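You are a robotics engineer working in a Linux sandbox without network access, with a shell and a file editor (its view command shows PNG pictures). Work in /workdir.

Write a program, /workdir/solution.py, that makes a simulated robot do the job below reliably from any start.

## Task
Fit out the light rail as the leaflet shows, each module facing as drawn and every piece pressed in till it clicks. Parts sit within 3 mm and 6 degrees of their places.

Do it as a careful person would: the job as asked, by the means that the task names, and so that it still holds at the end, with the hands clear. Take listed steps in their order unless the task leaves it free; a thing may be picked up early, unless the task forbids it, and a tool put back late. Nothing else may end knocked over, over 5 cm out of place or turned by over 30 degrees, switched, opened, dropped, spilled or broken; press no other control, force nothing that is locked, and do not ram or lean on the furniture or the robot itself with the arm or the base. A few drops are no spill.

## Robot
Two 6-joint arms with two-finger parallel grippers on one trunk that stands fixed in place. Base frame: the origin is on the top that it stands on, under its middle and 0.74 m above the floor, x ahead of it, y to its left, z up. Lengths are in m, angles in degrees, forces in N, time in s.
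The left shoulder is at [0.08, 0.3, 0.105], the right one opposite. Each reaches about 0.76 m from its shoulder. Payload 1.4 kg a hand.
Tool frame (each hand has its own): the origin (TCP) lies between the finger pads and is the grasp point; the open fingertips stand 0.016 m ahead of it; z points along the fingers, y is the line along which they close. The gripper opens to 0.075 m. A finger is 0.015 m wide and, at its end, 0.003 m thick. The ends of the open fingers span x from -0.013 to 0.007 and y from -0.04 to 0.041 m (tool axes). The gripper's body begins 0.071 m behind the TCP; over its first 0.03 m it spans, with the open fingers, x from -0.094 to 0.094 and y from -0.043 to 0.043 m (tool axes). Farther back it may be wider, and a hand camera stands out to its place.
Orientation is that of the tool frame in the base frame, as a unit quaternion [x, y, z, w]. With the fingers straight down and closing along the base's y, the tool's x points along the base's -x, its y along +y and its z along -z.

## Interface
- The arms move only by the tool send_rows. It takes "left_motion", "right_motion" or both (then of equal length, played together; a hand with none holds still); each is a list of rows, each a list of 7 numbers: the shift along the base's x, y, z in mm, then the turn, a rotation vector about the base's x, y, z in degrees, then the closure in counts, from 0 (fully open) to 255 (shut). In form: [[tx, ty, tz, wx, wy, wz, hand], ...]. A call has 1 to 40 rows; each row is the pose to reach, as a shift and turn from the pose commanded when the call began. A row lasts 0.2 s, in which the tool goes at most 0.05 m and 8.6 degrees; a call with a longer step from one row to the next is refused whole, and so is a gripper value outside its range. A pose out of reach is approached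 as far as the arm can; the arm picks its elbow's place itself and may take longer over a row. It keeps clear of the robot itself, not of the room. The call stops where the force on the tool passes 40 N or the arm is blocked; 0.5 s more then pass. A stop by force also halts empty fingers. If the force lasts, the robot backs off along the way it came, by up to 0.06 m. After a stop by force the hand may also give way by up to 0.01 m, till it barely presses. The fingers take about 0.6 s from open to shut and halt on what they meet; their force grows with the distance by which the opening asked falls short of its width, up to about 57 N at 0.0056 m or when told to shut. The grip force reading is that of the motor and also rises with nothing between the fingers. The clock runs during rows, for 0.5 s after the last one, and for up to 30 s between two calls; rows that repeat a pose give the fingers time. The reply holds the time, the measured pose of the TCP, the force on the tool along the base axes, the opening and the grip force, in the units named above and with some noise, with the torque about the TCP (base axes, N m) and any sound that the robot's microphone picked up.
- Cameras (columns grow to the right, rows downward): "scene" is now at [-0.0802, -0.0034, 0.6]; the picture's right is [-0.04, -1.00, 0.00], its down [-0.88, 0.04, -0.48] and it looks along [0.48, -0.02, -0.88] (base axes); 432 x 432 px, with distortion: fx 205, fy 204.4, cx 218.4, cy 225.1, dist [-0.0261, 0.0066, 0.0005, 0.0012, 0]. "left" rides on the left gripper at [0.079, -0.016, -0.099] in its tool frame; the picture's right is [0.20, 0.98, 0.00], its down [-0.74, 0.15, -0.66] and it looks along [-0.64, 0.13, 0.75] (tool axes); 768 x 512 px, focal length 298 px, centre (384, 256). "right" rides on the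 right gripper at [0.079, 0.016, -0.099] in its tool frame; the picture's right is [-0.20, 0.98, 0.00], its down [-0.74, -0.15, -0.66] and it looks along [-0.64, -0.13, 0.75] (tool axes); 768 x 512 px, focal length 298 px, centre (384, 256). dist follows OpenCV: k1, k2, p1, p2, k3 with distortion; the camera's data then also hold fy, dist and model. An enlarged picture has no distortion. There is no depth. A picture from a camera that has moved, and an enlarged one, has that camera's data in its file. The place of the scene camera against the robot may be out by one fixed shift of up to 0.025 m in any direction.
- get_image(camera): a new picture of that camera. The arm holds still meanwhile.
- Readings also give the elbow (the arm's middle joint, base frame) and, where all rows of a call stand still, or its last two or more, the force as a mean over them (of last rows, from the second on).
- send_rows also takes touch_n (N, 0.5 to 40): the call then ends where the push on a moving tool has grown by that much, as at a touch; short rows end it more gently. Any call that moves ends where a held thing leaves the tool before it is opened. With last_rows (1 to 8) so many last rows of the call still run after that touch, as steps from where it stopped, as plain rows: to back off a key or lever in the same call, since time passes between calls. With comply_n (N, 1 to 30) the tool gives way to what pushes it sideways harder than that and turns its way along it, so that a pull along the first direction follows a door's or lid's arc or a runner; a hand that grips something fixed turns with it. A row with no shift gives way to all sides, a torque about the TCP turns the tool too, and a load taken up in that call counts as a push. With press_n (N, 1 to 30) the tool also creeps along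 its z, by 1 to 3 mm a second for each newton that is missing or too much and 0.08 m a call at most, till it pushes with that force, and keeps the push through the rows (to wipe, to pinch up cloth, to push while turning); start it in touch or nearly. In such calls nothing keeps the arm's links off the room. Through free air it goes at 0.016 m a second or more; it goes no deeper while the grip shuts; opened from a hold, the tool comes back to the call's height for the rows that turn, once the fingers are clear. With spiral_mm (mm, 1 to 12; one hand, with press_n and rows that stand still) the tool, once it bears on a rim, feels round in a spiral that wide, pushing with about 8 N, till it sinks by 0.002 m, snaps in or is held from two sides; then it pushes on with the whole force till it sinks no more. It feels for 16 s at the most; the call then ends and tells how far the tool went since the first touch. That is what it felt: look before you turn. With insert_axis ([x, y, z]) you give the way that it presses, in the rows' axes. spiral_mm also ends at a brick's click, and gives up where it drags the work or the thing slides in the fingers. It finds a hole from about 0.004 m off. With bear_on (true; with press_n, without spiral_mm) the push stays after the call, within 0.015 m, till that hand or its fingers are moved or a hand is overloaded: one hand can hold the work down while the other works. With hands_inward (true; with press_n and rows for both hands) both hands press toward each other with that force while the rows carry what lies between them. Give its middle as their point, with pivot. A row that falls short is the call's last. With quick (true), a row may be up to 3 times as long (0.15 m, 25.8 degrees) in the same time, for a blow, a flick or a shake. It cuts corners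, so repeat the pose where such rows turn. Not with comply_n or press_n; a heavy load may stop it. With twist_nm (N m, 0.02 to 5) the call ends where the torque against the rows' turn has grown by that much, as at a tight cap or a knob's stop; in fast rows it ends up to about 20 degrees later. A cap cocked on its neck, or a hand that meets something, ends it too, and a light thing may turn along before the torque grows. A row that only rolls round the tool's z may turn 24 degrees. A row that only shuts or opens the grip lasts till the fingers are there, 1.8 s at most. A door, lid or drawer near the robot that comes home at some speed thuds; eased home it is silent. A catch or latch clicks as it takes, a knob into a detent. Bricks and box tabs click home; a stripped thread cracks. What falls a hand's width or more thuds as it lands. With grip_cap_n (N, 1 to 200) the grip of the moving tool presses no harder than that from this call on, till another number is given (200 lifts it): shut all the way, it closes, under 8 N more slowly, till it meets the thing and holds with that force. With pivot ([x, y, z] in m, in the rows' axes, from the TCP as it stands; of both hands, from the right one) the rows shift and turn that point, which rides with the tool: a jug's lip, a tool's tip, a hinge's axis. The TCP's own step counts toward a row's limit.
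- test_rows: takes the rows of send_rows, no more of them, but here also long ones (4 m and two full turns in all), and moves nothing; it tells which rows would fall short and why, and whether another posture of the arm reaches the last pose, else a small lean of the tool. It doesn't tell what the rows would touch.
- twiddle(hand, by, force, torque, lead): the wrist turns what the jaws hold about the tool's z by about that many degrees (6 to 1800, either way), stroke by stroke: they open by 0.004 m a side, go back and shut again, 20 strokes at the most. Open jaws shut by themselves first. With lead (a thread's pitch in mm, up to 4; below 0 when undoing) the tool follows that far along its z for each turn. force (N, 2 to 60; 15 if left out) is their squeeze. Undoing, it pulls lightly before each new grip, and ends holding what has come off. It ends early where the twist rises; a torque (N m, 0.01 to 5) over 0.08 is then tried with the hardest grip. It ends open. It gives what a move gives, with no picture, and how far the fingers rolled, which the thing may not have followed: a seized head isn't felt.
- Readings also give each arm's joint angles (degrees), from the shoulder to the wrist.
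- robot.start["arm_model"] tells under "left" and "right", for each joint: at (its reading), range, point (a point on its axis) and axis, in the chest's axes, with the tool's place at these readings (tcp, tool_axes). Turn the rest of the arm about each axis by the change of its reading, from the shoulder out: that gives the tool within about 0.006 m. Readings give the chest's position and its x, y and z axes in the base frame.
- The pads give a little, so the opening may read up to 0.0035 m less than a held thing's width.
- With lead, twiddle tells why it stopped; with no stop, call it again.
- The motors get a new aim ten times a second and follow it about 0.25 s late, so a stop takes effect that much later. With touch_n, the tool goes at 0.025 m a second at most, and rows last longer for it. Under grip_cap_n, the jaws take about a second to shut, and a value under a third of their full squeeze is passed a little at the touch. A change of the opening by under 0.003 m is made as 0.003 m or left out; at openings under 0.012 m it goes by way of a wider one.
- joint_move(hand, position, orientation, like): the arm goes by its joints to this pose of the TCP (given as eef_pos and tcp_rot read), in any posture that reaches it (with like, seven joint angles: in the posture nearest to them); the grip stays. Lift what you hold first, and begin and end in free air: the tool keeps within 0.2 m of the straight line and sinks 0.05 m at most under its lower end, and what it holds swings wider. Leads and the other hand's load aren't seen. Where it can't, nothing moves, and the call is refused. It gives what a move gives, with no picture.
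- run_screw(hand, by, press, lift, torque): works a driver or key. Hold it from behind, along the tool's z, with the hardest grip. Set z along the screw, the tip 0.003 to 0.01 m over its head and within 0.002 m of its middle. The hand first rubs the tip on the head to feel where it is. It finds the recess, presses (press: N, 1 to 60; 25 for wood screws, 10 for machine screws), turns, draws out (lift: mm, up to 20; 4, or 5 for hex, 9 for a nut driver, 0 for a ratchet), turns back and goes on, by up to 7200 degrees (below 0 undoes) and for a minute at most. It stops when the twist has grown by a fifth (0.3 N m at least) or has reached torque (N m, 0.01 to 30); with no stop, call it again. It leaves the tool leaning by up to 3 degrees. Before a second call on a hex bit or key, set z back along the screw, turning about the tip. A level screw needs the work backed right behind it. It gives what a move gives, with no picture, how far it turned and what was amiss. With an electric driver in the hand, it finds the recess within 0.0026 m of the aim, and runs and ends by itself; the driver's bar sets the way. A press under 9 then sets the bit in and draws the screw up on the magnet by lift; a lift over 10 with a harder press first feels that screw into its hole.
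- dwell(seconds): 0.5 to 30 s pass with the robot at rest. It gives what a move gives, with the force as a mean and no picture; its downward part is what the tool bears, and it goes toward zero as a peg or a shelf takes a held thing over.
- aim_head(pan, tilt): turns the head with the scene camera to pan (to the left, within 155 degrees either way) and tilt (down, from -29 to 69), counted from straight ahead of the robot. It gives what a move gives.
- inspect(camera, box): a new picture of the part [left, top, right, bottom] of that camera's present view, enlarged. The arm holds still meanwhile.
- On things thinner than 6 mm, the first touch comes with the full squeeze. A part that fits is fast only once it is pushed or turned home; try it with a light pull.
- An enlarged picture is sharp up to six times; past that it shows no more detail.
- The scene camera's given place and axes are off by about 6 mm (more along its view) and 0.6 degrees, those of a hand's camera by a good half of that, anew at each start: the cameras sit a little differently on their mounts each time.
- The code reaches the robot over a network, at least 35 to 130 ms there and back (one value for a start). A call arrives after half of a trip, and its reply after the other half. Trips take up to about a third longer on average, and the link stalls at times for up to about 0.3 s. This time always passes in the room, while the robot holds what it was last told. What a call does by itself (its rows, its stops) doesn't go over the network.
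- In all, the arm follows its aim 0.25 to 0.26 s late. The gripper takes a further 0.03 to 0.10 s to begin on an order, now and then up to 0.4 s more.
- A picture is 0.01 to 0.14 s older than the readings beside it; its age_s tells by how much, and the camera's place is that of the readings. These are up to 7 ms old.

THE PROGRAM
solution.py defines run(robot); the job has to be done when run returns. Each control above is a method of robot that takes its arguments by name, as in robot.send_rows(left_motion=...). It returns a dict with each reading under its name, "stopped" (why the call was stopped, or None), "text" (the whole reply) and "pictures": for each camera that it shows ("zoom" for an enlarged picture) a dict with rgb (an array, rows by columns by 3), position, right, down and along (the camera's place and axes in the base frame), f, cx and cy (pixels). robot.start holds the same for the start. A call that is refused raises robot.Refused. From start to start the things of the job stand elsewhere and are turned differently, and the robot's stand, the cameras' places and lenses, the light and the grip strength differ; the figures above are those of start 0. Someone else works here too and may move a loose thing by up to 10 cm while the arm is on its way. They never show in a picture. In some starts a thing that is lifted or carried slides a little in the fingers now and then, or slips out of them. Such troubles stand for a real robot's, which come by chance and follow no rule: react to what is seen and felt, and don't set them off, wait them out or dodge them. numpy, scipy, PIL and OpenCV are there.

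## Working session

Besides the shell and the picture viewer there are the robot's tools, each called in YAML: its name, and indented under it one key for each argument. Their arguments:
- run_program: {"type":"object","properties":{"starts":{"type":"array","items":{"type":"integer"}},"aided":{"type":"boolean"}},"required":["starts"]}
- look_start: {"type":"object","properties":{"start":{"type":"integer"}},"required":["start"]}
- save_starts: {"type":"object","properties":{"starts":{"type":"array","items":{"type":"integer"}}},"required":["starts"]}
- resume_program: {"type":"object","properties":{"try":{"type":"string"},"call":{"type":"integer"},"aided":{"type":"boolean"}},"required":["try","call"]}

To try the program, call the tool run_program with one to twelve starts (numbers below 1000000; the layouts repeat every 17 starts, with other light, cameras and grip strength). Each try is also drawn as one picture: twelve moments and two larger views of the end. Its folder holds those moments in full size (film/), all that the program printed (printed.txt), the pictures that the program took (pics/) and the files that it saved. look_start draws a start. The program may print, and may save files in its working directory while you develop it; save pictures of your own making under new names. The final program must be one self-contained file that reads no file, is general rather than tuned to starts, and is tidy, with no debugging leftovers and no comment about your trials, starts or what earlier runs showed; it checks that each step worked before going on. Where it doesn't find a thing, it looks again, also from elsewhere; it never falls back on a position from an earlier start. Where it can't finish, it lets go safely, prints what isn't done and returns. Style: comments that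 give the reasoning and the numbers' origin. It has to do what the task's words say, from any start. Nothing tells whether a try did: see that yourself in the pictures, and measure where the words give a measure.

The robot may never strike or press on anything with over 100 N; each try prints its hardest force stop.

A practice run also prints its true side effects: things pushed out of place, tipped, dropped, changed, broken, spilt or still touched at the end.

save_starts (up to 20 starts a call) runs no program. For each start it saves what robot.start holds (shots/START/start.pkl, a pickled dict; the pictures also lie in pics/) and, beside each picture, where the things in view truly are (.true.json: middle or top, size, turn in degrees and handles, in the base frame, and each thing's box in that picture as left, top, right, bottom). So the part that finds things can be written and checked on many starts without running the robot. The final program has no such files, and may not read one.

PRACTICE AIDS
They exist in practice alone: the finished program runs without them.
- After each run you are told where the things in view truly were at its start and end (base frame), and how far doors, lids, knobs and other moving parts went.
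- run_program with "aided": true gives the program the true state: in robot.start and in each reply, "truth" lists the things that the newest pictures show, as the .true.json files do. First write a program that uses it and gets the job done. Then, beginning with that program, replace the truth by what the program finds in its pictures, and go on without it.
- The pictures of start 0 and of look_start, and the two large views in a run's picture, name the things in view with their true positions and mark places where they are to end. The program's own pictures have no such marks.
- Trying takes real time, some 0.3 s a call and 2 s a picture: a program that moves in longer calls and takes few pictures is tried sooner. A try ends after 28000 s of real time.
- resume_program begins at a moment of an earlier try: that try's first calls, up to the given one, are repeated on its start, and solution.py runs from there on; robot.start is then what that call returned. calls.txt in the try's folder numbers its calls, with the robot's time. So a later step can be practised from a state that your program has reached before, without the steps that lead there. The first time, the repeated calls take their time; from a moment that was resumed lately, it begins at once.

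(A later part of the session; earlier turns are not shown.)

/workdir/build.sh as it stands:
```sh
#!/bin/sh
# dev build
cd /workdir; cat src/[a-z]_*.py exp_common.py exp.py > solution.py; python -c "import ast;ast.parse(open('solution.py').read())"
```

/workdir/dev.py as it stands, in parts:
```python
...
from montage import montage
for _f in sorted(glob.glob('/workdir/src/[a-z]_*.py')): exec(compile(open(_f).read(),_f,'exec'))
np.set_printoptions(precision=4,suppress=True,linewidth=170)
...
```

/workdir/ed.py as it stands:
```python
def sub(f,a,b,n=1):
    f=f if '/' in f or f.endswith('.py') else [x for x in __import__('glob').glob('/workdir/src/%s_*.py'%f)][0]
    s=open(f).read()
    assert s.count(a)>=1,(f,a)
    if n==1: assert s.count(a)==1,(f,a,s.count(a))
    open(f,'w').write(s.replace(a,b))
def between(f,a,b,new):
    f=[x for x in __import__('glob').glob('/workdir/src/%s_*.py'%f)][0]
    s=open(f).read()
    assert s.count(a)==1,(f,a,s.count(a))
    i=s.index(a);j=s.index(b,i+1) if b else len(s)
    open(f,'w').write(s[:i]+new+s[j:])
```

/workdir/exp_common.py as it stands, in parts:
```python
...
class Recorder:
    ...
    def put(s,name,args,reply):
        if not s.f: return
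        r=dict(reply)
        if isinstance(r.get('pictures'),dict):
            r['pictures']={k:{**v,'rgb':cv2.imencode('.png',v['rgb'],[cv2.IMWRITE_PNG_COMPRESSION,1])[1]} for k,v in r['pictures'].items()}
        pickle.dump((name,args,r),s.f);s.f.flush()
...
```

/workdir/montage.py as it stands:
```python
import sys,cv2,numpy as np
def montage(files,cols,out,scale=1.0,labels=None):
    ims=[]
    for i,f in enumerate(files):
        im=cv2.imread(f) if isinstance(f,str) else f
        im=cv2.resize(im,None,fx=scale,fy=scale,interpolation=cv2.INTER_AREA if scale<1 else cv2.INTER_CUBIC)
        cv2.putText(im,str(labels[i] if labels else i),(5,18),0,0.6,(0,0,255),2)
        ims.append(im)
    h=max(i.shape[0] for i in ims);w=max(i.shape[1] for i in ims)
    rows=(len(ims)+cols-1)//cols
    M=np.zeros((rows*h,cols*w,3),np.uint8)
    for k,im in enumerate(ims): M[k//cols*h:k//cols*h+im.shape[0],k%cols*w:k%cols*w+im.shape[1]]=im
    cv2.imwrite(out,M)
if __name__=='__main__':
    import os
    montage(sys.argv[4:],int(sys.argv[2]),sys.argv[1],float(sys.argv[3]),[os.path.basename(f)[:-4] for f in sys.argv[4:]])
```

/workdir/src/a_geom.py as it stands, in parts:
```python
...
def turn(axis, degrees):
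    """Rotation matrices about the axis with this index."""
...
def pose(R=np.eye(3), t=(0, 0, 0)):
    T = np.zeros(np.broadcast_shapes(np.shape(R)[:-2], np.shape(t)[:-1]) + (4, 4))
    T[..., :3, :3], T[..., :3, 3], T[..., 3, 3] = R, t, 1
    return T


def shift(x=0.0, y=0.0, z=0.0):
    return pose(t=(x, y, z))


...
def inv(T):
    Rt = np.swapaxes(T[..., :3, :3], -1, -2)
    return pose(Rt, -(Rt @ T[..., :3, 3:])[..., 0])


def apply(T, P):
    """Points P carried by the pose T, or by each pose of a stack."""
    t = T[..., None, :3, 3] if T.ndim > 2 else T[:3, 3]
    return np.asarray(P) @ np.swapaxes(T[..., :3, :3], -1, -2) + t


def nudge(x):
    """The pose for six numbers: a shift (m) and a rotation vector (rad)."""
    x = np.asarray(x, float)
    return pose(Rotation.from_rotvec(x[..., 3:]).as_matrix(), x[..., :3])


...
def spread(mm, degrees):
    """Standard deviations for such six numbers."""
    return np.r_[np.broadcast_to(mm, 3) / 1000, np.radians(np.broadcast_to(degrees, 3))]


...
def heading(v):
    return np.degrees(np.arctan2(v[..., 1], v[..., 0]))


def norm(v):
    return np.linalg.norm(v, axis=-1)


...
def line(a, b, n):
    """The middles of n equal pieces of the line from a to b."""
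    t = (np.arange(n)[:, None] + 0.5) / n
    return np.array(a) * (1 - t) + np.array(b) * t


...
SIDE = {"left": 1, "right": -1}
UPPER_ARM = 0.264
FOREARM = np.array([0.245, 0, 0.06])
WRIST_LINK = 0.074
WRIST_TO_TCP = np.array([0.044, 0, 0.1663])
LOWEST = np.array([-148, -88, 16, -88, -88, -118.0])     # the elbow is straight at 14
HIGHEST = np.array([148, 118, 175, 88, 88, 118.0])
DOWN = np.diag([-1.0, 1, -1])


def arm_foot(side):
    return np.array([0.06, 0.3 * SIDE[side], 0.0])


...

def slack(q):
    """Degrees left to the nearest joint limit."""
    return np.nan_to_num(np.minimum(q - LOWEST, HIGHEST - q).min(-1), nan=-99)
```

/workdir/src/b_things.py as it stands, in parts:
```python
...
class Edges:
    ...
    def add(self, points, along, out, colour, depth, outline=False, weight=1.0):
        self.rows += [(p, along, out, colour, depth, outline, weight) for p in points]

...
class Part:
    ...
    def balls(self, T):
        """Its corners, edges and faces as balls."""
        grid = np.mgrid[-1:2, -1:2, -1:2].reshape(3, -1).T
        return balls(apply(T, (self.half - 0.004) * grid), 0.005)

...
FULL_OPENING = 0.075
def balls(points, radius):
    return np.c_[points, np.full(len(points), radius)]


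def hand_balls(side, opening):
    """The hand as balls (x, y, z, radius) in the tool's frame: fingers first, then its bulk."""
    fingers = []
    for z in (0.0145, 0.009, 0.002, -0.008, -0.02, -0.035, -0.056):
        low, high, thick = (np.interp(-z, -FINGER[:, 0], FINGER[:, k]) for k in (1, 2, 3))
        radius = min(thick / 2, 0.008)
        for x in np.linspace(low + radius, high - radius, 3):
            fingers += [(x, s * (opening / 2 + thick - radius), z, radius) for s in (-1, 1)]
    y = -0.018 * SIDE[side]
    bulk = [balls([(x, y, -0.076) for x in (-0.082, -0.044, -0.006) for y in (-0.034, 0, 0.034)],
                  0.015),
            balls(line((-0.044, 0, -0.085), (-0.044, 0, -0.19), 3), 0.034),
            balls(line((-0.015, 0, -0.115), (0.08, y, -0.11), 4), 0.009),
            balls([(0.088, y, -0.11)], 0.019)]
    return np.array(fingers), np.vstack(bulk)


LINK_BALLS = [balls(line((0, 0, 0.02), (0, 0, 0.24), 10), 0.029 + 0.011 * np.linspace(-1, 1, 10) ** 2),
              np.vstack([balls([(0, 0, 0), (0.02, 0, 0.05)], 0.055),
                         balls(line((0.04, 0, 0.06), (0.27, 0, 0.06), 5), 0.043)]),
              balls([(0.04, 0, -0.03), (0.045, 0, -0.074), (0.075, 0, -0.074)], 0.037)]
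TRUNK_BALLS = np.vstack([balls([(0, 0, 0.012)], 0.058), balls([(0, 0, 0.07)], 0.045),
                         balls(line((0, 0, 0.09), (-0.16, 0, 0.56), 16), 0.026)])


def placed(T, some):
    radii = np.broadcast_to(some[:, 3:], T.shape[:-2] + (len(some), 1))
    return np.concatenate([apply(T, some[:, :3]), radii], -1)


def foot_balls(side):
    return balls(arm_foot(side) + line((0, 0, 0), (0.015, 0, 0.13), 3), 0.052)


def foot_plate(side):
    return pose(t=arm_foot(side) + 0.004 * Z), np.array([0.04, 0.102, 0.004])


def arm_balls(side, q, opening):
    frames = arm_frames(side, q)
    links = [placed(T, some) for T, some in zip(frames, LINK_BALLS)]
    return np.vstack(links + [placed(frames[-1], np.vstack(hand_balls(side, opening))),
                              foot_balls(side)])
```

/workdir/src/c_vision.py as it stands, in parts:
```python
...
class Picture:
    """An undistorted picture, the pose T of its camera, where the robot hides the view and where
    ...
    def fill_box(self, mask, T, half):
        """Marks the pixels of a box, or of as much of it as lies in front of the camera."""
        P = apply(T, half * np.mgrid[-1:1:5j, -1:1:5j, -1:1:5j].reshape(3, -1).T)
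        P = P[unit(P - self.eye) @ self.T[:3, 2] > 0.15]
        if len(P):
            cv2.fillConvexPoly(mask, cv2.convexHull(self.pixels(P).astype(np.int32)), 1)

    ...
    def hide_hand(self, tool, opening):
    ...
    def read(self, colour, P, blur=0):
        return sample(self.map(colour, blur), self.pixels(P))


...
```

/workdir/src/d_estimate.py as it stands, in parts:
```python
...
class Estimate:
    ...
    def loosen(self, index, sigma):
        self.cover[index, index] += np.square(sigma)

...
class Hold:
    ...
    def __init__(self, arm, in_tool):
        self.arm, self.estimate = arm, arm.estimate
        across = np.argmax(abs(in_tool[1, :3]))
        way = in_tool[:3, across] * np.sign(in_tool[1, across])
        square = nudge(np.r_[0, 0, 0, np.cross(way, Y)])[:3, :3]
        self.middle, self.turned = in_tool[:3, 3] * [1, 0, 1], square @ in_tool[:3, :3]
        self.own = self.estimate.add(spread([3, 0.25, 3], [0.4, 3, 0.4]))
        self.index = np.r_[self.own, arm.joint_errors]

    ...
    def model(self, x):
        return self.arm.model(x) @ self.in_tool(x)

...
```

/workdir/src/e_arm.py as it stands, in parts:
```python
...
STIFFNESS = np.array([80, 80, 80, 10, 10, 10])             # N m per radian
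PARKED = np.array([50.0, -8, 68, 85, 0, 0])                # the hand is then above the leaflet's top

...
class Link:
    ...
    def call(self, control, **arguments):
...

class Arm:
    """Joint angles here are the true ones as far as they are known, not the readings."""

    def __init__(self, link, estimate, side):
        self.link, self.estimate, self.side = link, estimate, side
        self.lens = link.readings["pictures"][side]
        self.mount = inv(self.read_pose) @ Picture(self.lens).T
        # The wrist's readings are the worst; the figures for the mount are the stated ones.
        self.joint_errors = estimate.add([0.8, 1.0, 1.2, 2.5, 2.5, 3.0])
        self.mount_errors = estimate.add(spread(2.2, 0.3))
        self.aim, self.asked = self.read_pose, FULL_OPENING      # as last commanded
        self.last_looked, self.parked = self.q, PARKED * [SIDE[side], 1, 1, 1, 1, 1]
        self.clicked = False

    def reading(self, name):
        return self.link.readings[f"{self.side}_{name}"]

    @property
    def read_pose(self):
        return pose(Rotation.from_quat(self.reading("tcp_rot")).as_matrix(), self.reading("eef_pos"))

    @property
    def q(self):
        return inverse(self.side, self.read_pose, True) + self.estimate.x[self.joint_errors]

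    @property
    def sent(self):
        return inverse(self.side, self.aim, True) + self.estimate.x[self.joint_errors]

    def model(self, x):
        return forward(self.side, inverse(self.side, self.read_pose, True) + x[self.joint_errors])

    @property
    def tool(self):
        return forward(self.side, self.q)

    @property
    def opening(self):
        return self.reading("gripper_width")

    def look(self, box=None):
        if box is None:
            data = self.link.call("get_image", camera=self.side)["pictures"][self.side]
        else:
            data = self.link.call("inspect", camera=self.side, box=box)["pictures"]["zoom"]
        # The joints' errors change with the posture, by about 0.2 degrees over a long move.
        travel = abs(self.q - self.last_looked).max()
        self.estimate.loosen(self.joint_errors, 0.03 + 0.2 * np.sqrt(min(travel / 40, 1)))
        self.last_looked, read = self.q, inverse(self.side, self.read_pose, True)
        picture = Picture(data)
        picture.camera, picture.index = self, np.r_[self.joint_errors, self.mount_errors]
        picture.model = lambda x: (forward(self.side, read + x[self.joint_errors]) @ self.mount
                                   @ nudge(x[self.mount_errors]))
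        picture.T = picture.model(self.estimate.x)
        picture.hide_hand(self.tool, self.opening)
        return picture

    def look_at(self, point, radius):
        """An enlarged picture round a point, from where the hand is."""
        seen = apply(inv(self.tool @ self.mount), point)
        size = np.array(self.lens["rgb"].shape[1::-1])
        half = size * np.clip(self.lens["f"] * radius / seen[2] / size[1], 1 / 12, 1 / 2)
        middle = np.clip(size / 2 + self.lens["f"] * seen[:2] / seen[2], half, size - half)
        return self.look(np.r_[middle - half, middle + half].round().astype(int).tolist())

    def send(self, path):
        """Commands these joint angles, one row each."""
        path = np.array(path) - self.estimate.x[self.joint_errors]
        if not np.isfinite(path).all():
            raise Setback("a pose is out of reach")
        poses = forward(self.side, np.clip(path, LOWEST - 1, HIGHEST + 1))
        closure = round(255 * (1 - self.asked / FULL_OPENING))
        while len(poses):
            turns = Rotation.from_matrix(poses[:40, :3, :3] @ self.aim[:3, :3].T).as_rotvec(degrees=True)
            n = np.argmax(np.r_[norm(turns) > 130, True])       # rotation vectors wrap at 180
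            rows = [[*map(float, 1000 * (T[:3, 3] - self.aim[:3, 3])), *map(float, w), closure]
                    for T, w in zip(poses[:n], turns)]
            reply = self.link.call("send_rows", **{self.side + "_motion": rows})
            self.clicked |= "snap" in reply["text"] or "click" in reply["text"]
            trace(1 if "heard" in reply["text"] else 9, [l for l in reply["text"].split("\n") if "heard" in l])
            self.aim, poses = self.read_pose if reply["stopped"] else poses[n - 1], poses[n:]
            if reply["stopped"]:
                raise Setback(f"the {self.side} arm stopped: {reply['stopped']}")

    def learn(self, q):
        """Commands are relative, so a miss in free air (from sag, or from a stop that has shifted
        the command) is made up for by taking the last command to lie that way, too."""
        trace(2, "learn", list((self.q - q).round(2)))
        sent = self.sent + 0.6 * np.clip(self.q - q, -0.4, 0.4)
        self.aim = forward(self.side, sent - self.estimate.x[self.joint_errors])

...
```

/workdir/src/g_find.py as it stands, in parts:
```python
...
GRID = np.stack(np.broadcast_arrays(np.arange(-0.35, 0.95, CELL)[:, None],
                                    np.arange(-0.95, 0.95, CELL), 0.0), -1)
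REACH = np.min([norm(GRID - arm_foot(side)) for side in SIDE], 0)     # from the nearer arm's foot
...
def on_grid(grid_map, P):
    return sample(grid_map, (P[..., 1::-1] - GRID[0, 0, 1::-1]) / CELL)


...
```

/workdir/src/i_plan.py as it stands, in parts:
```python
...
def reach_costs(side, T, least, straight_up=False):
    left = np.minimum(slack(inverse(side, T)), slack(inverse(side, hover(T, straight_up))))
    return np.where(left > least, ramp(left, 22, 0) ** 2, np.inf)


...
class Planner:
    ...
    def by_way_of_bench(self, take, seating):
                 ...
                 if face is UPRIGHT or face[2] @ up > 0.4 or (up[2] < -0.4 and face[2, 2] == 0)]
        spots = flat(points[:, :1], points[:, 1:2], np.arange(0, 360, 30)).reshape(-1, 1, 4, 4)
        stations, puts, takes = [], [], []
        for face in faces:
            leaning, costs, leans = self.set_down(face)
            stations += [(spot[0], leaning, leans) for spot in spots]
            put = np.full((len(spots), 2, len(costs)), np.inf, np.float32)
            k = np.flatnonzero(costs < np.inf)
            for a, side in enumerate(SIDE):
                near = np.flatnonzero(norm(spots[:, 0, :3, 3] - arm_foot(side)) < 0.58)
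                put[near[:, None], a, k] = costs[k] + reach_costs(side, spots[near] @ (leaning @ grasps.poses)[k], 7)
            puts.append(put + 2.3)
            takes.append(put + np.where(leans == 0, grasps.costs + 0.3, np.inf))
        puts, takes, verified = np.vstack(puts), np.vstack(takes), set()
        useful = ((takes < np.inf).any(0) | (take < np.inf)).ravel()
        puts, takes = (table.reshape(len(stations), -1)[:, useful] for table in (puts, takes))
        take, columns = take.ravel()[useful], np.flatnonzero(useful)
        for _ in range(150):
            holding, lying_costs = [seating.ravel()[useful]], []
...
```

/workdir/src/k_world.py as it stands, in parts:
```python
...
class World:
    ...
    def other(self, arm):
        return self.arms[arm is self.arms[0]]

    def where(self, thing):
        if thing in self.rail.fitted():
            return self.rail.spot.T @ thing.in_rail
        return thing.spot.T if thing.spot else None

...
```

View /workdir/start0/pics/000_scene.png

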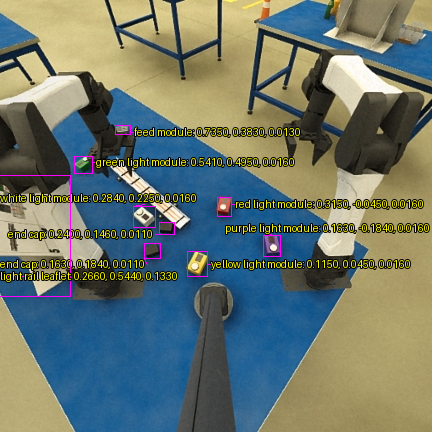

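```bash
cd /workdir && grep -n "arm_foot\|forward(\|inverse(\|arm_frames(\|foot_balls\|foot_plate\|arm_balls\|reach_costs" src/*.py | wc -l; cat > /tmp/e.py <<'E'
exec(open('/workdir/ed.py').read())
import re,glob
between('a','def arm_foot(side):','def slack(q):','''FEET = {side: shift(0.06, 0.3 * sign) for side, sign in SIDE.items()}       # under the swing axes


def arm_frames(foot, q):
    """Poses of the upper arm, the forearm, the wrist link, the wrist and the tool."""
    q = np.asarray(q, float)
    upper = foot @ pose(turn(2, q[..., 0])) @ pose(turn(1, q[..., 1]), SHOULDER)
    fore = upper @ pose(turn(1, q[..., 2] - 90), UPPER_ARM * Z)
    link = fore @ pose(turn(1, q[..., 3] - 90), FOREARM)
    wrist = link @ pose(turn(0, q[..., 4]), -WRIST_LINK * Z)
    tool = wrist @ pose(turn(2, q[..., 5]) @ DOWN) @ pose(t=WRIST_TO_TCP)
    return upper, fore, link, wrist, tool


def forward(foot, q):
    return arm_frames(foot, q)[-1]


def inverse(foot, T, stretch=False):
    """Joint angles, elbow up, for tool poses. Where a pose is too far they are not a number, or
    with stretch those of the straight arm."""
    T = inv(foot) @ T
    w = T[..., :3, 3] - T[..., :3, :3] @ WRIST_TO_TCP
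    swing = heading(w)
    R = turn(2, -swing) @ T[..., :3, :3]
    aside = np.degrees(np.arcsin(np.clip(R[..., 1, 2], -1, 1)))
    pitch = np.degrees(np.arctan2(-R[..., 0, 2], -R[..., 2, 2]))
    roll = heading((turn(0, -aside) @ turn(1, -pitch) @ R @ DOWN)[..., 0])
    out = norm(w[..., :2]) - SHOULDER[0] + WRIST_LINK * np.sin(np.radians(pitch))
    up = w[..., 2] - SHOULDER[2] + WRIST_LINK * np.cos(np.radians(pitch))
    a, b = UPPER_ARM, norm(FOREARM)
    cosine = (out ** 2 + up ** 2 - a * a - b * b) / (2 * a * b)
    bend = np.where((cosine < 1) | stretch, np.arccos(np.clip(cosine, -1, 1)), np.nan)
    shoulder = np.degrees(np.arctan2(out, up) - np.arctan2(b * np.sin(bend), a + b * np.cos(bend)))
    elbow = np.degrees(bend + np.arctan2(FOREARM[2], FOREARM[0]))
    return np.stack([swing, shoulder, elbow, pitch + 180 - shoulder - elbow, aside, roll], -1)


''')
sub('a','UPPER_ARM = 0.264','SHOULDER = np.array([0.02, 0, 0.105])\nUPPER_ARM = 0.264')
sub('a','DOWN = np.diag([-1.0, 1, -1])\n\n\nFEET','DOWN = np.diag([-1.0, 1, -1])\nFEET')
between('b','def foot_balls(side):',None,'''FOOT_BALLS = balls(line((0, 0, 0), (0.015, 0, 0.13), 3), 0.052)
FOOT_PLATE = np.array([0.04, 0.102, 0.008])
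''')
sub('b','''def placed(T, some):
    radii = np.broadcast_to(some[:, 3:], T.shape[:-2] + (len(some), 1))
    return np.concatenate([apply(T, some[:, :3]), radii], -1)


FOOT''','FOOT')
sub('b','''line((0, 0, 0.09), (-0.16, 0, 0.56), 16), 0.026)])


FOOT''','''line((0, 0, 0.09), (-0.16, 0, 0.56), 16), 0.026)])
FOOT''')
sub('b','def hand_balls(side, opening):','''def placed(T, some):
    radii = np.broadcast_to(some[:, 3:], T.shape[:-2] + (len(some), 1))
    return np.concatenate([apply(T, some[:, :3]), radii], -1)


def hand_balls(side, opening):''')
E
python /tmp/e.py; grep -n "arm_foot\|forward(\|inverse(\|arm_frames(\|foot_balls\|foot_plate\|arm_balls\|reach_costs\|\.side" src/[d-l]*.py | cut -c1-150
```

```text
49
src/e_arm.py:38:        self.link, self.estimate, self.side = link, estimate, side
src/e_arm.py:49:        return self.link.readings[f"{self.side}_{name}"]
src/e_arm.py:57:        return inverse(self.side, self.read_pose, True) + self.estimate.x[self.joint_errors]
src/e_arm.py:61:        return inverse(self.side, self.aim, True) + self.estimate.x[self.joint_errors]
src/e_arm.py:64:        return forward(self.side, inverse(self.side, self.read_pose, True) + x[self.joint_errors])
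src/e_arm.py:68:        return forward(self.side, self.q)
src/e_arm.py:76:            data = self.link.call("get_image", camera=self.side)["pictures"][self.side]
src/e_arm.py:78:            data = self.link.call("inspect", camera=self.side, box=box)["pictures"]["zoom"]
src/e_arm.py:82:        self.last_looked, read = self.q, inverse(self.side, self.read_pose, True)
src/e_arm.py:85:        picture.model = lambda x: (forward(self.side, read + x[self.joint_errors]) @ self.mount
src/e_arm.py:104:        poses = forward(self.side, np.clip(path, LOWEST - 1, HIGHEST + 1))
src/e_arm.py:111:            reply = self.link.call("send_rows", **{self.side + "_motion": rows})
src/e_arm.py:116:                raise Setback(f"the {self.side} arm stopped: {reply['stopped']}")
src/e_arm.py:123:        self.aim = forward(self.side, sent - self.estimate.x[self.joint_errors])
src/e_arm.py:128:        T = forward(self.side, fine)
src/e_arm.py:142:        path = inverse(self.side, self.tool @ nudge(np.linspace(0 * move, move, n)), True)
src/e_arm.py:152:        q, lower = inverse(self.side, np.array([T, shift(z=-0.01) @ T]))
src/e_arm.py:169:            heights = apply(forward(self.side, [q, *(q + 0.01 * np.eye(6))]), [point])[:, 0, 2]
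src/g_find.py:6:REACH = np.min([norm(GRID - arm_foot(side)) for side in SIDE], 0)     # from the nearer arm's foot
src/h_room.py:24:        self.side, self.bench = arm.side, world.bench
src/h_room.py:25:        self.boxes = world.boxes(*but) + [foot_plate(side) for side in SIDE]
src/h_room.py:28:                                arm_balls(other.side, other.parked, FULL_OPENING) + [0, 0, 0, 0.015]])
src/h_room.py:32:        frames, hand = arm_frames(self.side, q), padded_hand(self.side, opening)
src/h_room.py:44:        foot = np.broadcast_to(foot_balls(self.side), (len(q), 3, 4))
src/h_room.py:60:                risk += 10 * (1 - np.nan_to_num(on_grid(self.bench, forward(self.side, q)[:, :3, 3])))
src/i_plan.py:55:def reach_costs(side, T, least, straight_up=False):
src/i_plan.py:56:    left = np.minimum(slack(inverse(side, T)), slack(inverse(side, hover(T, straight_up))))
src/i_plan.py:84:            costs[k] += reach_costs(room.side, T[k], least, seated)
src/i_plan.py:89:                    q = inverse(room.side, np.vstack([low, low + (high - low) / 3, high]))
src/i_plan.py:119:        reach = np.array([norm(points - arm_foot(side)) for side in SIDE]).min(0)
src/i_plan.py:165:                near = np.flatnonzero(norm(spots[:, 0, :3, 3] - arm_foot(side)) < 0.58)
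src/i_plan.py:166:                put[near[:, None], a, k] = costs[k] + reach_costs(side, spots[near] @ (leaning @ grasps.poses)[k], 7)
src/k_world.py:45:            raise Setback(f"the {arm.side} arm has no clear way")
src/k_world.py:65:            q = inverse(arm.side, cameras @ inv(arm.mount))
src/k_world.py:77:                        ball_distance(sight_line, np.vstack([room.balls, foot_balls(arm.side)])).min() > 0.01):
src/k_world.py:96:            body = arm_balls(arm.side, arm.q, arm.opening)
src/k_world.py:98:            T, half = foot_plate(arm.side)
src/k_world.py:138:        choices = [(arm, arm.parked + [swing * SIDE[arm.side], 0, 0, 0, 0, roll])
src/k_world.py:144:            camera = forward(arm.side, q) @ arm.mount
src/k_world.py:206:            high = np.array([arm.parked + [swing * SIDE[arm.side], 0, 0, 0, 0, roll]
src/k_world.py:209:            eyes = inv(forward(arm.side, high) @ arm.mount)
src/k_world.py:211:            if self.leaflet.spot and norm(self.leaflet.spot.T[:3, 3] - arm_foot(arm.side)) < 0.45:
src/k_world.py:221:                trace(2 if good else 1, "calibrate", arm.side, thing.name, q, good, list(self.estimate.x[arm.joint_errors].round(1)
src/l_job.py:32:            trace(1, "PLAN", move.part.name, move.arm.side, move.seats, round(move.cost, 1), "tilt", tilt(move.part.spot.T @ move.gras
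src/l_job.py:80:        world.go(arm, inverse(arm.side, hover(part.spot.T @ move.grasp)))
src/l_job.py:119:        world.go(arm, inverse(arm.side, hover(move.goal @ move.grasp)))
src/l_job.py:149:        world.go(arm, inverse(arm.side, above(HOVER)))
```

```bash
cd /workdir && for s in 34 36 37 39; do grep "^==" runs/025_start$s/printed.txt | tail -3; done; sed -n 1,200p runs/025_start36/printed.txt | cut -c1-130 | head -120
```

```text
== survey call 67 clock 109 real 57
== feed module False call 113 clock 153 real 94
== feed module True call 106 clock 181 real 100
== green module True call 132 clock 220 real 121
== red module False call 179 clock 267 real 164
== yellow module True call 427 clock 660 real 359
== purple module True call 457 clock 706 real 386
== first end cap False call 652 clock 975 real 555
== survey call 64 clock 103 real 60
== feed module False call 89 clock 122 real 82
arrow {0: np.float32(5.3725005e-05)}
arrow {0: np.float32(5.3725005e-05), 180: np.float32(0.7432832)}
== survey call 78 clock 142 real 78
PLAN feed module right True 0.9 tilt 5 5
take [-0.94  1.33 -0.22]
grip 0.039 55.4
HELD True 1.0 [236.     7.16  20.  ] 5
miss [6.08 4.46 47.29 | -0.12 -0.39 -0.14]
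miss [1.11 1.14 34.79 | 0.06 -0.09 -0.05]
miss [0.36 -1.39 11.85 | 0.21 0.07 -0.00]
miss [-1.46 -0.54 12.25 | 0.19 0.04 0.40]
miss [-0.35 0.28 11.97 | 0.34 0.02 0.00]
miss [-0.40 -0.08 5.83 | 0.19 -0.03 0.23]
['heard: snap']
press 12 True [-0.8, -3.1, 12.5] [0.82 0.31 0.71 | 0.11 -0.11 0.23]
miss [0.14 -0.10 1.36 | 0.35 -0.01 0.47]
== feed module True call 106 clock 181 real 100
PLAN green module right True 0.8 tilt 0 0
take [0.07 1.01 0.35]
grip 0.039 55.8
hold 0.15 [-0.43 0.04 -0.36 | 0.30 0.29 0.21]
HELD True 0.7 [237.53 -55.81  20.  ] -1
miss [1.24 3.74 46.56 | 0.30 -0.52 -0.96]
miss [1.47 0.31 36.05 | 0.02 -0.40 -0.16]
miss [-0.01 -0.54 10.63 | 0.12 -0.14 -0.04]
miss [-0.86 0.02 5.76 | 0.22 0.25 0.36]
press 12 False [0.7, 0.8, 12.8] [-0.95 -0.30 3.06 | 0.22 0.25 0.52]
['heard: snap']
press 16 True [0.5, -0.2, 15.8] [-0.80 -0.54 -0.86 | 0.14 0.18 0.52]
miss [-0.02 -0.05 0.22 | 0.37 -0.08 0.38]
== green module True call 132 clock 220 real 121
PLAN red module left True 1.2 tilt 15 15
take [-1.4  -0.52  0.44]
grip 0.039 56.0
hold 0.15 [0.45 -0.19 0.95 | 0.02 0.34 -0.05]
HELD True 1.3 [ 237.31 -117.95   20.  ] 15
miss [-5.52 9.69 45.84 | -0.21 0.58 1.73]
miss [-2.29 0.58 32.08 | -0.34 0.68 -0.07]
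miss [1.09 1.76 34.93 | -0.06 -0.07 0.11]
miss [-3.47 -0.80 33.65 | -0.43 0.60 0.02]
miss [-0.19 -0.10 13.09 | -0.24 -0.23 -0.07]
miss [0.67 0.14 6.34 | -0.02 -0.47 0.16]
press 12 False [0.6, -0.6, 13.5] [0.02 0.44 3.04 | -0.03 -0.30 0.24]
['heard: snap']
press 16 True [1.0, -0.1, 13.7] [-1.49 1.00 -1.59 | -0.22 0.03 0.45]
red module: it isn't seen in the fingers
['heard: pop']
HELD True 1.4 [ 237.3  -117.61   20.  ] 15
red module: it isn't seen in the fingers
HELD True 1.4 [ 237.3  -117.61   20.  ] 15
red module: it isn't seen in the fingers
HELD True 1.4 [ 237.3  -117.61   20.  ] 15
miss [1.05 1.24 47.06 | -0.32 -0.28 0.35]
red module: it isn't seen in the fingers
HELD True 1.5 [ 237.29 -117.59   20.  ] 15
red module: it isn't seen in the fingers
HELD True 1.5 [ 237.29 -117.59   20.  ] 15
red module: it isn't seen in the fingers
HELD True 1.5 [ 237.29 -117.59   20.  ] 15
red module: it isn't seen in the fingers
HELD True 1.5 [ 237.29 -117.59   20.  ] 15
red module: it isn't seen in the fingers
HELD True 1.5 [ 237.29 -117.59   20.  ] 15
red module: it isn't seen in the fingers
HELD True 1.5 [ 237.29 -117.59   20.  ] 15
red module: it isn't seen in the fingers
HELD True 1.5 [ 237.29 -117.59   20.  ] 15
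red module: it isn't seen in the fingers
HELD True 1.5 [ 237.29 -117.59   20.  ] 15
red module: it isn't seen in the fingers
HELD True 1.5 [ 237.29 -117.59   20.  ] 15
red module: it isn't seen in the fingers
HELD True 1.5 [ 237.29 -117.59   20.  ] 15
red module: it isn't seen in the fingers
== red module False call 179 clock 267 real 164
                                                                                                                                  
NOT DONE ["it isn't seen in the fingers", "it isn't seen in the fingers", "it isn't seen in the fingers", "it isn't seen in the fi
```

```bash
cd /workdir && cat > /tmp/e.py <<'E'
exec(open('/workdir/ed.py').read())
between('e','class Arm:','    def look_at(self, point, radius):','''class Arm:
    """Poses and joint angles here are the true ones as far as they are known. The robot's own
    readings and commands differ from them by the errors of the joints and of the foot."""

    def __init__(self, link, estimate, side):
        self.link, self.estimate, self.side = link, estimate, side
        self.lens = link.readings["pictures"][side]
        self.mount = inv(self.read_pose) @ Picture(self.lens).T
        # The wrist's readings are the worst. A turn of the foot is the same as an error of the
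        # swing. The figures for the camera's mount are the stated ones.
        self.joint_errors = estimate.add([0.8, 1.0, 1.2, 2.5, 2.5, 3.0])
        self.foot_errors = estimate.add(spread([5, 5, 2], [0.5, 0.5, 0.01]))
        self.mount_errors = estimate.add(spread(2.2, 0.3))
        self.errors = np.r_[self.joint_errors, self.foot_errors]
        self.aim, self.asked = self.read_pose, FULL_OPENING      # as last commanded
        self.last_looked, self.parked = self.q, PARKED * [SIDE[side], 1, 1, 1, 1, 1]
        self.clicked = False

    def reading(self, name):
        return self.link.readings[f"{self.side}_{name}"]

    @property
    def read_pose(self):
        return pose(Rotation.from_quat(self.reading("tcp_rot")).as_matrix(), self.reading("eef_pos"))

    @property
    def opening(self):
        return self.reading("gripper_width")

    def angles(self, given):
        """The joint angles for a tool pose as the robot gives or takes it."""
        return inverse(FEET[self.side], given, True) + self.estimate.x[self.joint_errors]

    def given(self, q):
        """The reverse of that, within the robot's limits."""
        return forward(FEET[self.side], np.clip(q - self.estimate.x[self.joint_errors], LOWEST - 1, HIGHEST + 1))

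    @property
    def q(self):
        return self.angles(self.read_pose)

    @property
    def sent(self):
        return self.angles(self.aim)

    @property
    def foot(self):
        return FEET[self.side] @ nudge(self.estimate.x[self.foot_errors])

    @property
    def tool(self):
        return forward(self.foot, self.q)

    def model(self):
        """The tool's pose at the present reading, as a function of the filter's unknowns."""
        read = inverse(FEET[self.side], self.read_pose, True)
        return lambda x: forward(FEET[self.side] @ nudge(x[self.foot_errors]), read + x[self.joint_errors])

    def balls(self, q, opening):
        frames = arm_frames(self.foot, q)
        shapes = [*LINK_BALLS, np.vstack(hand_balls(self.side, opening)), FOOT_BALLS]
        return np.vstack([placed(T, some) for T, some in zip([*frames[:3], frames[-1], self.foot], shapes)])

    def look(self, box=None):
        if box is None:
            data = self.link.call("get_image", camera=self.side)["pictures"][self.side]
        else:
            data = self.link.call("inspect", camera=self.side, box=box)["pictures"]["zoom"]
        # The joints' errors change: by the gears' backlash with any move, and by about 0.2 degrees
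        # with the posture over a long one.
        travel = abs(self.q - self.last_looked).max()
        self.estimate.loosen(self.joint_errors, BACKLASH + 0.2 * np.sqrt(min(travel / 40, 1)))
        self.last_looked, tool = self.q, self.model()
        picture = Picture(data)
        picture.camera, picture.index = self, np.r_[self.errors, self.mount_errors]
        picture.model = lambda x: tool(x) @ self.mount @ nudge(x[self.mount_errors])
        picture.T = picture.model(self.estimate.x)
        picture.hide_hand(self.tool, self.opening)
        return picture

''')
sub('e','PARKED = ','BACKLASH = np.array([0.08, 0.03, 0.03, 0.05, 0.08, 0.06])  # degrees, from one look to the next\nPARKED = ')
sub('e','''        path = np.array(path) - self.estimate.x[self.joint_errors]
        if not''','''        if not''')
sub('e','poses = forward(self.side, np.clip(path, LOWEST - 1, HIGHEST + 1))','poses = self.given(np.array(path))')
sub('e','''        sent = self.sent + 0.6 * np.clip(self.q - q, -0.4, 0.4)
        self.aim = forward(self.side, sent - self.estimate.x[self.joint_errors])''','''        self.aim = self.given(self.sent + 0.6 * np.clip(self.q - q, -0.4, 0.4))''')
sub('e','forward(self.side,','forward(self.foot,',0)
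sub('e','inverse(self.side,','inverse(self.foot,',0)
sub('d','np.r_[self.own, arm.joint_errors]','np.r_[self.own, arm.errors]')
sub('d','self.arm.model(x) @','self.arm.model()(x) @')
sub('g','norm(GRID - arm_foot(side)) for side in SIDE], 0)     #','norm(GRID - foot[:3, 3]) for foot in FEET.values()], 0)     #')
sub('h','self.side, self.bench = arm.side, world.bench','self.side, self.foot, self.bench = arm.side, arm.foot, world.bench')
sub('h','[foot_plate(side) for side in SIDE]','[(each.foot, FOOT_PLATE) for each in world.arms]')
sub('h','arm_balls(other.side, other.parked, FULL_OPENING)','other.balls(other.parked, FULL_OPENING)')
sub('h','arm_frames(self.side, q)','arm_frames(self.foot, q)')
sub('h','foot_balls(self.side)','placed(self.foot, FOOT_BALLS)')
sub('h','forward(self.side,','forward(self.foot,')
sub('i','def reach_costs(side, T,','def reach_costs(foot, T,')
sub('i','inverse(side,','inverse(foot,',0)
sub('i','reach_costs(room.side','reach_costs(room.foot')
sub('i','inverse(room.side','inverse(room.foot')
sub('i','reach = np.array([norm(points - arm_foot(side)) for side in SIDE]).min(0)','reach = on_grid(REACH.astype(np.float32), points)')
sub('i','''for a, side in enumerate(SIDE):
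                near = np.flatnonzero(norm(spots[:, 0, :3, 3] - arm_foot(side)) < 0.58)
                put[near[:, None], a, k] = costs[k] + reach_costs(side,''','''for a, room in enumerate(self.rooms):
                near = np.flatnonzero(norm(spots[:, 0, :3, 3] - room.foot[:3, 3]) < 0.58)
                put[near[:, None], a, k] = costs[k] + reach_costs(room.foot,''')
sub('k','inverse(arm.side','inverse(arm.foot')
sub('k','forward(arm.side','forward(arm.foot',0)
sub('k','foot_balls(arm.side)','placed(arm.foot, FOOT_BALLS)')
sub('k','arm_balls(arm.side, arm.q, arm.opening)','arm.balls(arm.q, arm.opening)')
sub('k','''            T, half = foot_plate(arm.side)
            picture.fill_box(picture.hidden, T, half + [margin, margin, 0])''','''            picture.fill_box(picture.hidden, arm.foot, FOOT_PLATE + [margin, margin, 0])''')
sub('k','arm_foot(arm.side)','arm.foot[:3, 3]')
sub('l','inverse(arm.side','inverse(arm.foot',0)
E
python /tmp/e.py; ./build.sh; export OMP_NUM_THREADS=1 OPENBLAS_NUM_THREADS=1; (time L=2 python rp.py runs/025_start36 - a1 150,170 > /tmp/o36.txt) 2>&1 | grep real; tail -50 /tmp/o36.txt | cut -c1-220
```

```text
real	0m10.833s
leaflet 0.6378807 [(977, -89), (965, -91), (968, -87), (932, -96), (871, -80), (766, -118), (753, 85), (762, 88)]
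rail 3.2375088 [250.35 370.65 407.67 250.8  413.63 434.87 216.73 305.15 342.65]
sight rail True 0.76 380 moved [0.25 -1.53 9.92 | -2.14 -0.07 -0.25] left [-0.02 -0.45 -0.18 | -1.55 -0.00 0.02] sig [4.00 3.00 4.00 | 1.00 0.70 0.70]
sight leaflet True 0.96 48 moved [-1.93 3.82 4.74 | -0.01 -0.02 0.15] left [0.03 3.48 4.58 | -0.01 0.01 0.04] sig [39.85 34.81 18.98 | 0.57 2.72 5.03]
sight leaflet True 0.88 37 moved [7.55 -17.25 4.24 | -0.31 -0.87 0.04] left [-1.95 -14.22 3.99 | 0.11 -0.35 0.03] sig [5.55 32.31 16.99 | 0.46 0.49 0.59]
sight leaflet True 0.98 49 moved [-0.08 0.46 0.42 | -0.01 0.08 -0.16] left [-0.05 0.65 0.52 | -0.01 0.05 -0.10] sig [0.83 5.88 3.33 | 0.42 0.37 0.46]
sight leaflet True 0.83 35 moved [-0.21 1.04 0.85 | 0.04 -0.33 0.21] left [-0.16 0.66 0.53 | 0.08 -0.25 0.16] sig [0.96 4.00 1.86 | 0.38 0.38 0.41]
match green module [(0.51, -19), (0.6, 161), (0.36, -109), (0.37, 71), (0.09, -66)]
match red module [(0.86, 157), (0.35, -23), (0.05, 67), (0.06, -113), (0.86, 157)]
match yellow module [(0.87, -109), (0.36, 71), (0.06, -67), (0.1, -130), (0.04, 136)]
match purple module [(0.86, -13), (0.38, 167), (0.09, 23), (0.02, -150), (0.05, 102)]
matches [(np.float64(0.6), 'green', [0.33, -0.47]), (np.float64(0.86), 'red', [0.37, 0.11]), (np.float64(0.87), 'yellow', [0.15, 0.19]), (np.float64(0.86), 'purple', [0.33, 0.26])]
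sight yellow module True 1.0 133 moved [0.24 0.29 0.81 | 0.39 -0.12 0.01] left [0.19 0.25 0.55 | 0.34 -0.11 0.03] sig [3.00 3.00 3.00 | 3.00 3.00 3.00]
sight red module True 1.0 136 moved [0.08 0.29 0.93 | 0.37 0.15 -0.02] left [-0.36 0.53 0.78 | 0.35 0.14 -0.04] sig [3.00 3.00 3.00 | 3.00 3.00 3.00]
sight purple module True 1.0 136 moved [0.11 -0.39 0.37 | -0.19 -0.20 -0.06] left [0.20 -0.22 0.35 | -0.18 -0.18 -0.08] sig [3.00 3.00 3.00 | 3.00 3.00 3.00]
sight green module True 1.0 38 moved [0.80 1.30 1.06 | 0.24 -0.00 -0.11] left [0.37 0.97 1.05 | 0.24 -0.00 -0.06] sig [3.00 3.00 3.00 | 3.00 3.00 3.00]
match feed module [(0.02, 16), (0.02, -164), (0.03, 106), (0.03, -74), (0.01, 7)]
match feed module [(0.0, 90), (0.0, 135), (0.0, -180), (0.0, -135), (0.0, -90)]
match feed module [(0.0, 90), (0.0, 135), (0.0, -180), (0.0, -135), (0.0, -90)]
match white module [(0.0, 90), (0.0, 135), (0.0, -180), (0.0, -135), (0.0, -90)]
diverged call 37 aim_head
```

```bash
cd /workdir && sed -i "s#glob.glob('/workdir/src/\[a-z\]_\*.py')#glob.glob(os.environ.get('SRC','/workdir/src')+'/[a-z]_*.py')#" dev.py && export OMP_NUM_THREADS=1 OPENBLAS_NUM_THREADS=1; SRC=bak/src_1945 L=2 S=0.55 python rp.py runs/025_start36 132 a1 150,160,163 250 150 560 420 2>&1 | cut -c1-200 | tail -40; sed -n 150,168p runs/025_start36/calls.txt | cut -c1-100
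```

```text
HELD True 1.3 [ 237.31 -117.95   20.  ] 15
sight red module True 0.75 76 moved [0.26 0.04 -0.17 | 0.11 -0.27 -0.06] left [0.13 0.02 -0.09 | 0.07 -0.11 -0.03] sig [0.83 0.73 0.81 | 0.57 0.67 0.48]
hold 0.15 [0.12 0.00 -0.07 | 0.03 -0.16 -0.02]
sight rail True 0.91 181 moved [3.08 -7.30 4.19 | 0.83 -0.15 -1.03] left [-0.18 -0.05 0.33 | 0.57 0.12 -0.03] sig [3.70 4.18 3.51 | 0.65 0.79 0.78]
miss [-5.52 9.69 45.84 | -0.21 0.58 1.73]
learn [np.float64(0.15), np.float64(0.32), np.float64(0.23), np.float64(0.1), np.float64(-0.11), np.float64(-0.22)]
sight red module True 0.77 79 moved [0.06 0.03 -0.02 | 0.16 -0.06 0.02] left [0.04 0.02 -0.02 | 0.13 -0.03 0.02] sig [0.79 0.72 0.78 | 0.53 0.63 0.44]
hold 0.15 [0.03 -0.00 -0.00 | 0.03 -0.02 -0.00]
sight rail True 0.96 224 moved [0.46 -0.26 0.22 | 0.32 -0.20 -0.03] left [0.06 -0.01 -0.14 | 0.24 -0.06 -0.01] sig [1.24 1.29 1.44 | 0.47 0.39 0.36]
miss [-2.29 0.58 32.08 | -0.34 0.68 -0.07]
learn [np.float64(0.2), np.float64(0.34), np.float64(-0.28), np.float64(-0.14), np.float64(0.02), np.float64(0.05)]
sight red module True 0.73 75 moved [0.08 -0.05 -0.06 | -0.18 -0.01 -0.13] left [0.04 -0.04 -0.04 | -0.14 -0.01 -0.10] sig [0.78 0.71 0.77 | 0.51 0.63 0.43]
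hold 0.15 [0.03 -0.00 -0.02 | -0.03 -0.00 -0.03]
sight rail True 0.95 217 moved [-0.21 0.36 -0.31 | 0.33 -0.04 0.15] left [0.04 0.00 -0.14 | 0.26 -0.04 0.04] sig [0.96 0.96 1.07 | 0.43 0.34 0.33]
miss [1.09 1.76 34.93 | -0.06 -0.07 0.11]
learn [np.float64(0.13), np.float64(-0.11), np.float64(0.67), np.float64(0.13), np.float64(-0.15), np.float64(-0.13)]
sight red module True 0.74 76 moved [-0.08 -0.06 0.04 | -0.12 0.04 0.11] left [-0.05 -0.05 0.03 | -0.10 0.04 0.06] sig [0.78 0.71 0.77 | 0.49 0.62 0.42]
hold 0.15 [-0.02 -0.00 0.01 | -0.02 0.01 0.05]
sight rail True 0.98 221 moved [0.03 0.03 -0.25 | 0.21 -0.06 -0.02] left [0.06 0.01 -0.16 | 0.17 -0.05 -0.02] sig [1.01 1.05 1.13 | 0.41 0.35 0.33]
miss [-3.47 -0.80 33.65 | -0.43 0.60 0.02]
learn [np.float64(0.03), np.float64(-0.16), np.float64(-0.01), np.float64(0.11), np.float64(-0.21), np.float64(0.02)]
sight red module True 0.76 68 moved [0.42 -0.07 -0.26 | -0.26 -0.23 -0.31] left [0.31 -0.05 -0.20 | -0.22 -0.16 -0.24] sig [0.77 0.71 0.77 | 0.48 0.63 0.41]
hold 0.15 [0.11 -0.00 -0.04 | -0.05 -0.08 -0.07]
sight rail True 0.93 242 moved [0.30 -0.42 -0.48 | 0.20 0.02 -0.02] left [0.06 -0.01 -0.07 | 0.18 -0.00 -0.00] sig [1.33 1.44 1.54 | 0.42 0.40 0.37]
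miss [-0.19 -0.10 13.09 | -0.24 -0.23 -0.07]
sight red module True 0.72 60 moved [0.24 -0.02 -0.06 | -0.07 -0.16 -0.15] left [0.18 -0.02 -0.08 | -0.06 -0.11 -0.11] sig [0.78 0.71 0.77 | 0.48 0.62 0.41]
hold 0.15 [0.06 -0.00 0.03 | -0.01 -0.05 -0.04]
sight rail True 0.95 259 moved [-0.79 0.66 -0.99 | 0.32 0.20 -0.03] left [-0.03 0.02 -0.00 | 0.26 0.02 -0.04] sig [1.19 1.27 1.37 | 0.41 0.37 0.36]
miss [0.67 0.14 6.34 | -0.02 -0.47 0.16]
press 12 False [0.6, -0.6, 13.5] [0.02 0.44 3.04 | -0.03 -0.30 0.24]
['heard: snap']
press 16 True [1.0, -0.1, 13.7] [-1.49 1.00 -1.59 | -0.22 0.03 0.45]
sight red module False 0.69 56 moved [-0.01 0.03 -0.12 | -0.05 0.13 -0.04] left [-0.01 0.03 -0.12 | -0.05 0.13 -0.04] sig [0.79 0.71 0.77 | 0.48 0.61 0.41]
sight red module False 0.69 56 moved [0.01 0.02 -0.12 | -0.06 0.13 -0.05] left [0.01 0.02 -0.12 | -0.06 0.13 -0.05] sig [4.32 0.71 4.31 | 0.50 8.51 0.43]
sight red module False 0.26 21 moved [-0.91 0.15 -1.94 | 0.12 4.47 0.13] left [-0.91 0.15 -1.94 | 0.12 4.47 0.13] sig [10.80 0.71 10.80 | 0.52 29.54 0.46]
  @call 161
red module: it isn't seen in the fingers
['heard: pop']
HELD True 1.4 [ 237.3  -117.61   20.  ] 15
diverged call 164 get_image
150 249.3 s send_rows
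151 249.4 s get_image
152 250.8 s send_rows
153 250.8 s get_image
154 252.6 s send_rows
155 252.6 s get_image
156 255.5 s send_rows
157 255.5 s get_image
158 257.1 s send_rows
159 258.5 s send_rows
160 259.8 s send_rows
161 259.9 s get_image
162 261.1 s send_rows
163 262.8 s send_rows
164 262.9 s get_image
165 263.3 s get_image
166 263.8 s get_image
167 265.5 s send_rows
168 265.6 s get_image
```

```bash
cd /workdir && export OMP_NUM_THREADS=1 OPENBLAS_NUM_THREADS=1; SRC=bak/src_1945 L=0 S=0.8 python rp.py runs/025_start36 132 a1 151,161 280 130 520 400 2>&1 | cut -c1-200 | tail -3; python -c "
from PIL import Image;print(Image.open('/workdir/v/a1.png').size)"
```

```text
  @call 161
red module: it isn't seen in the fingers
diverged call 162 send_rows
(1152, 648)
```

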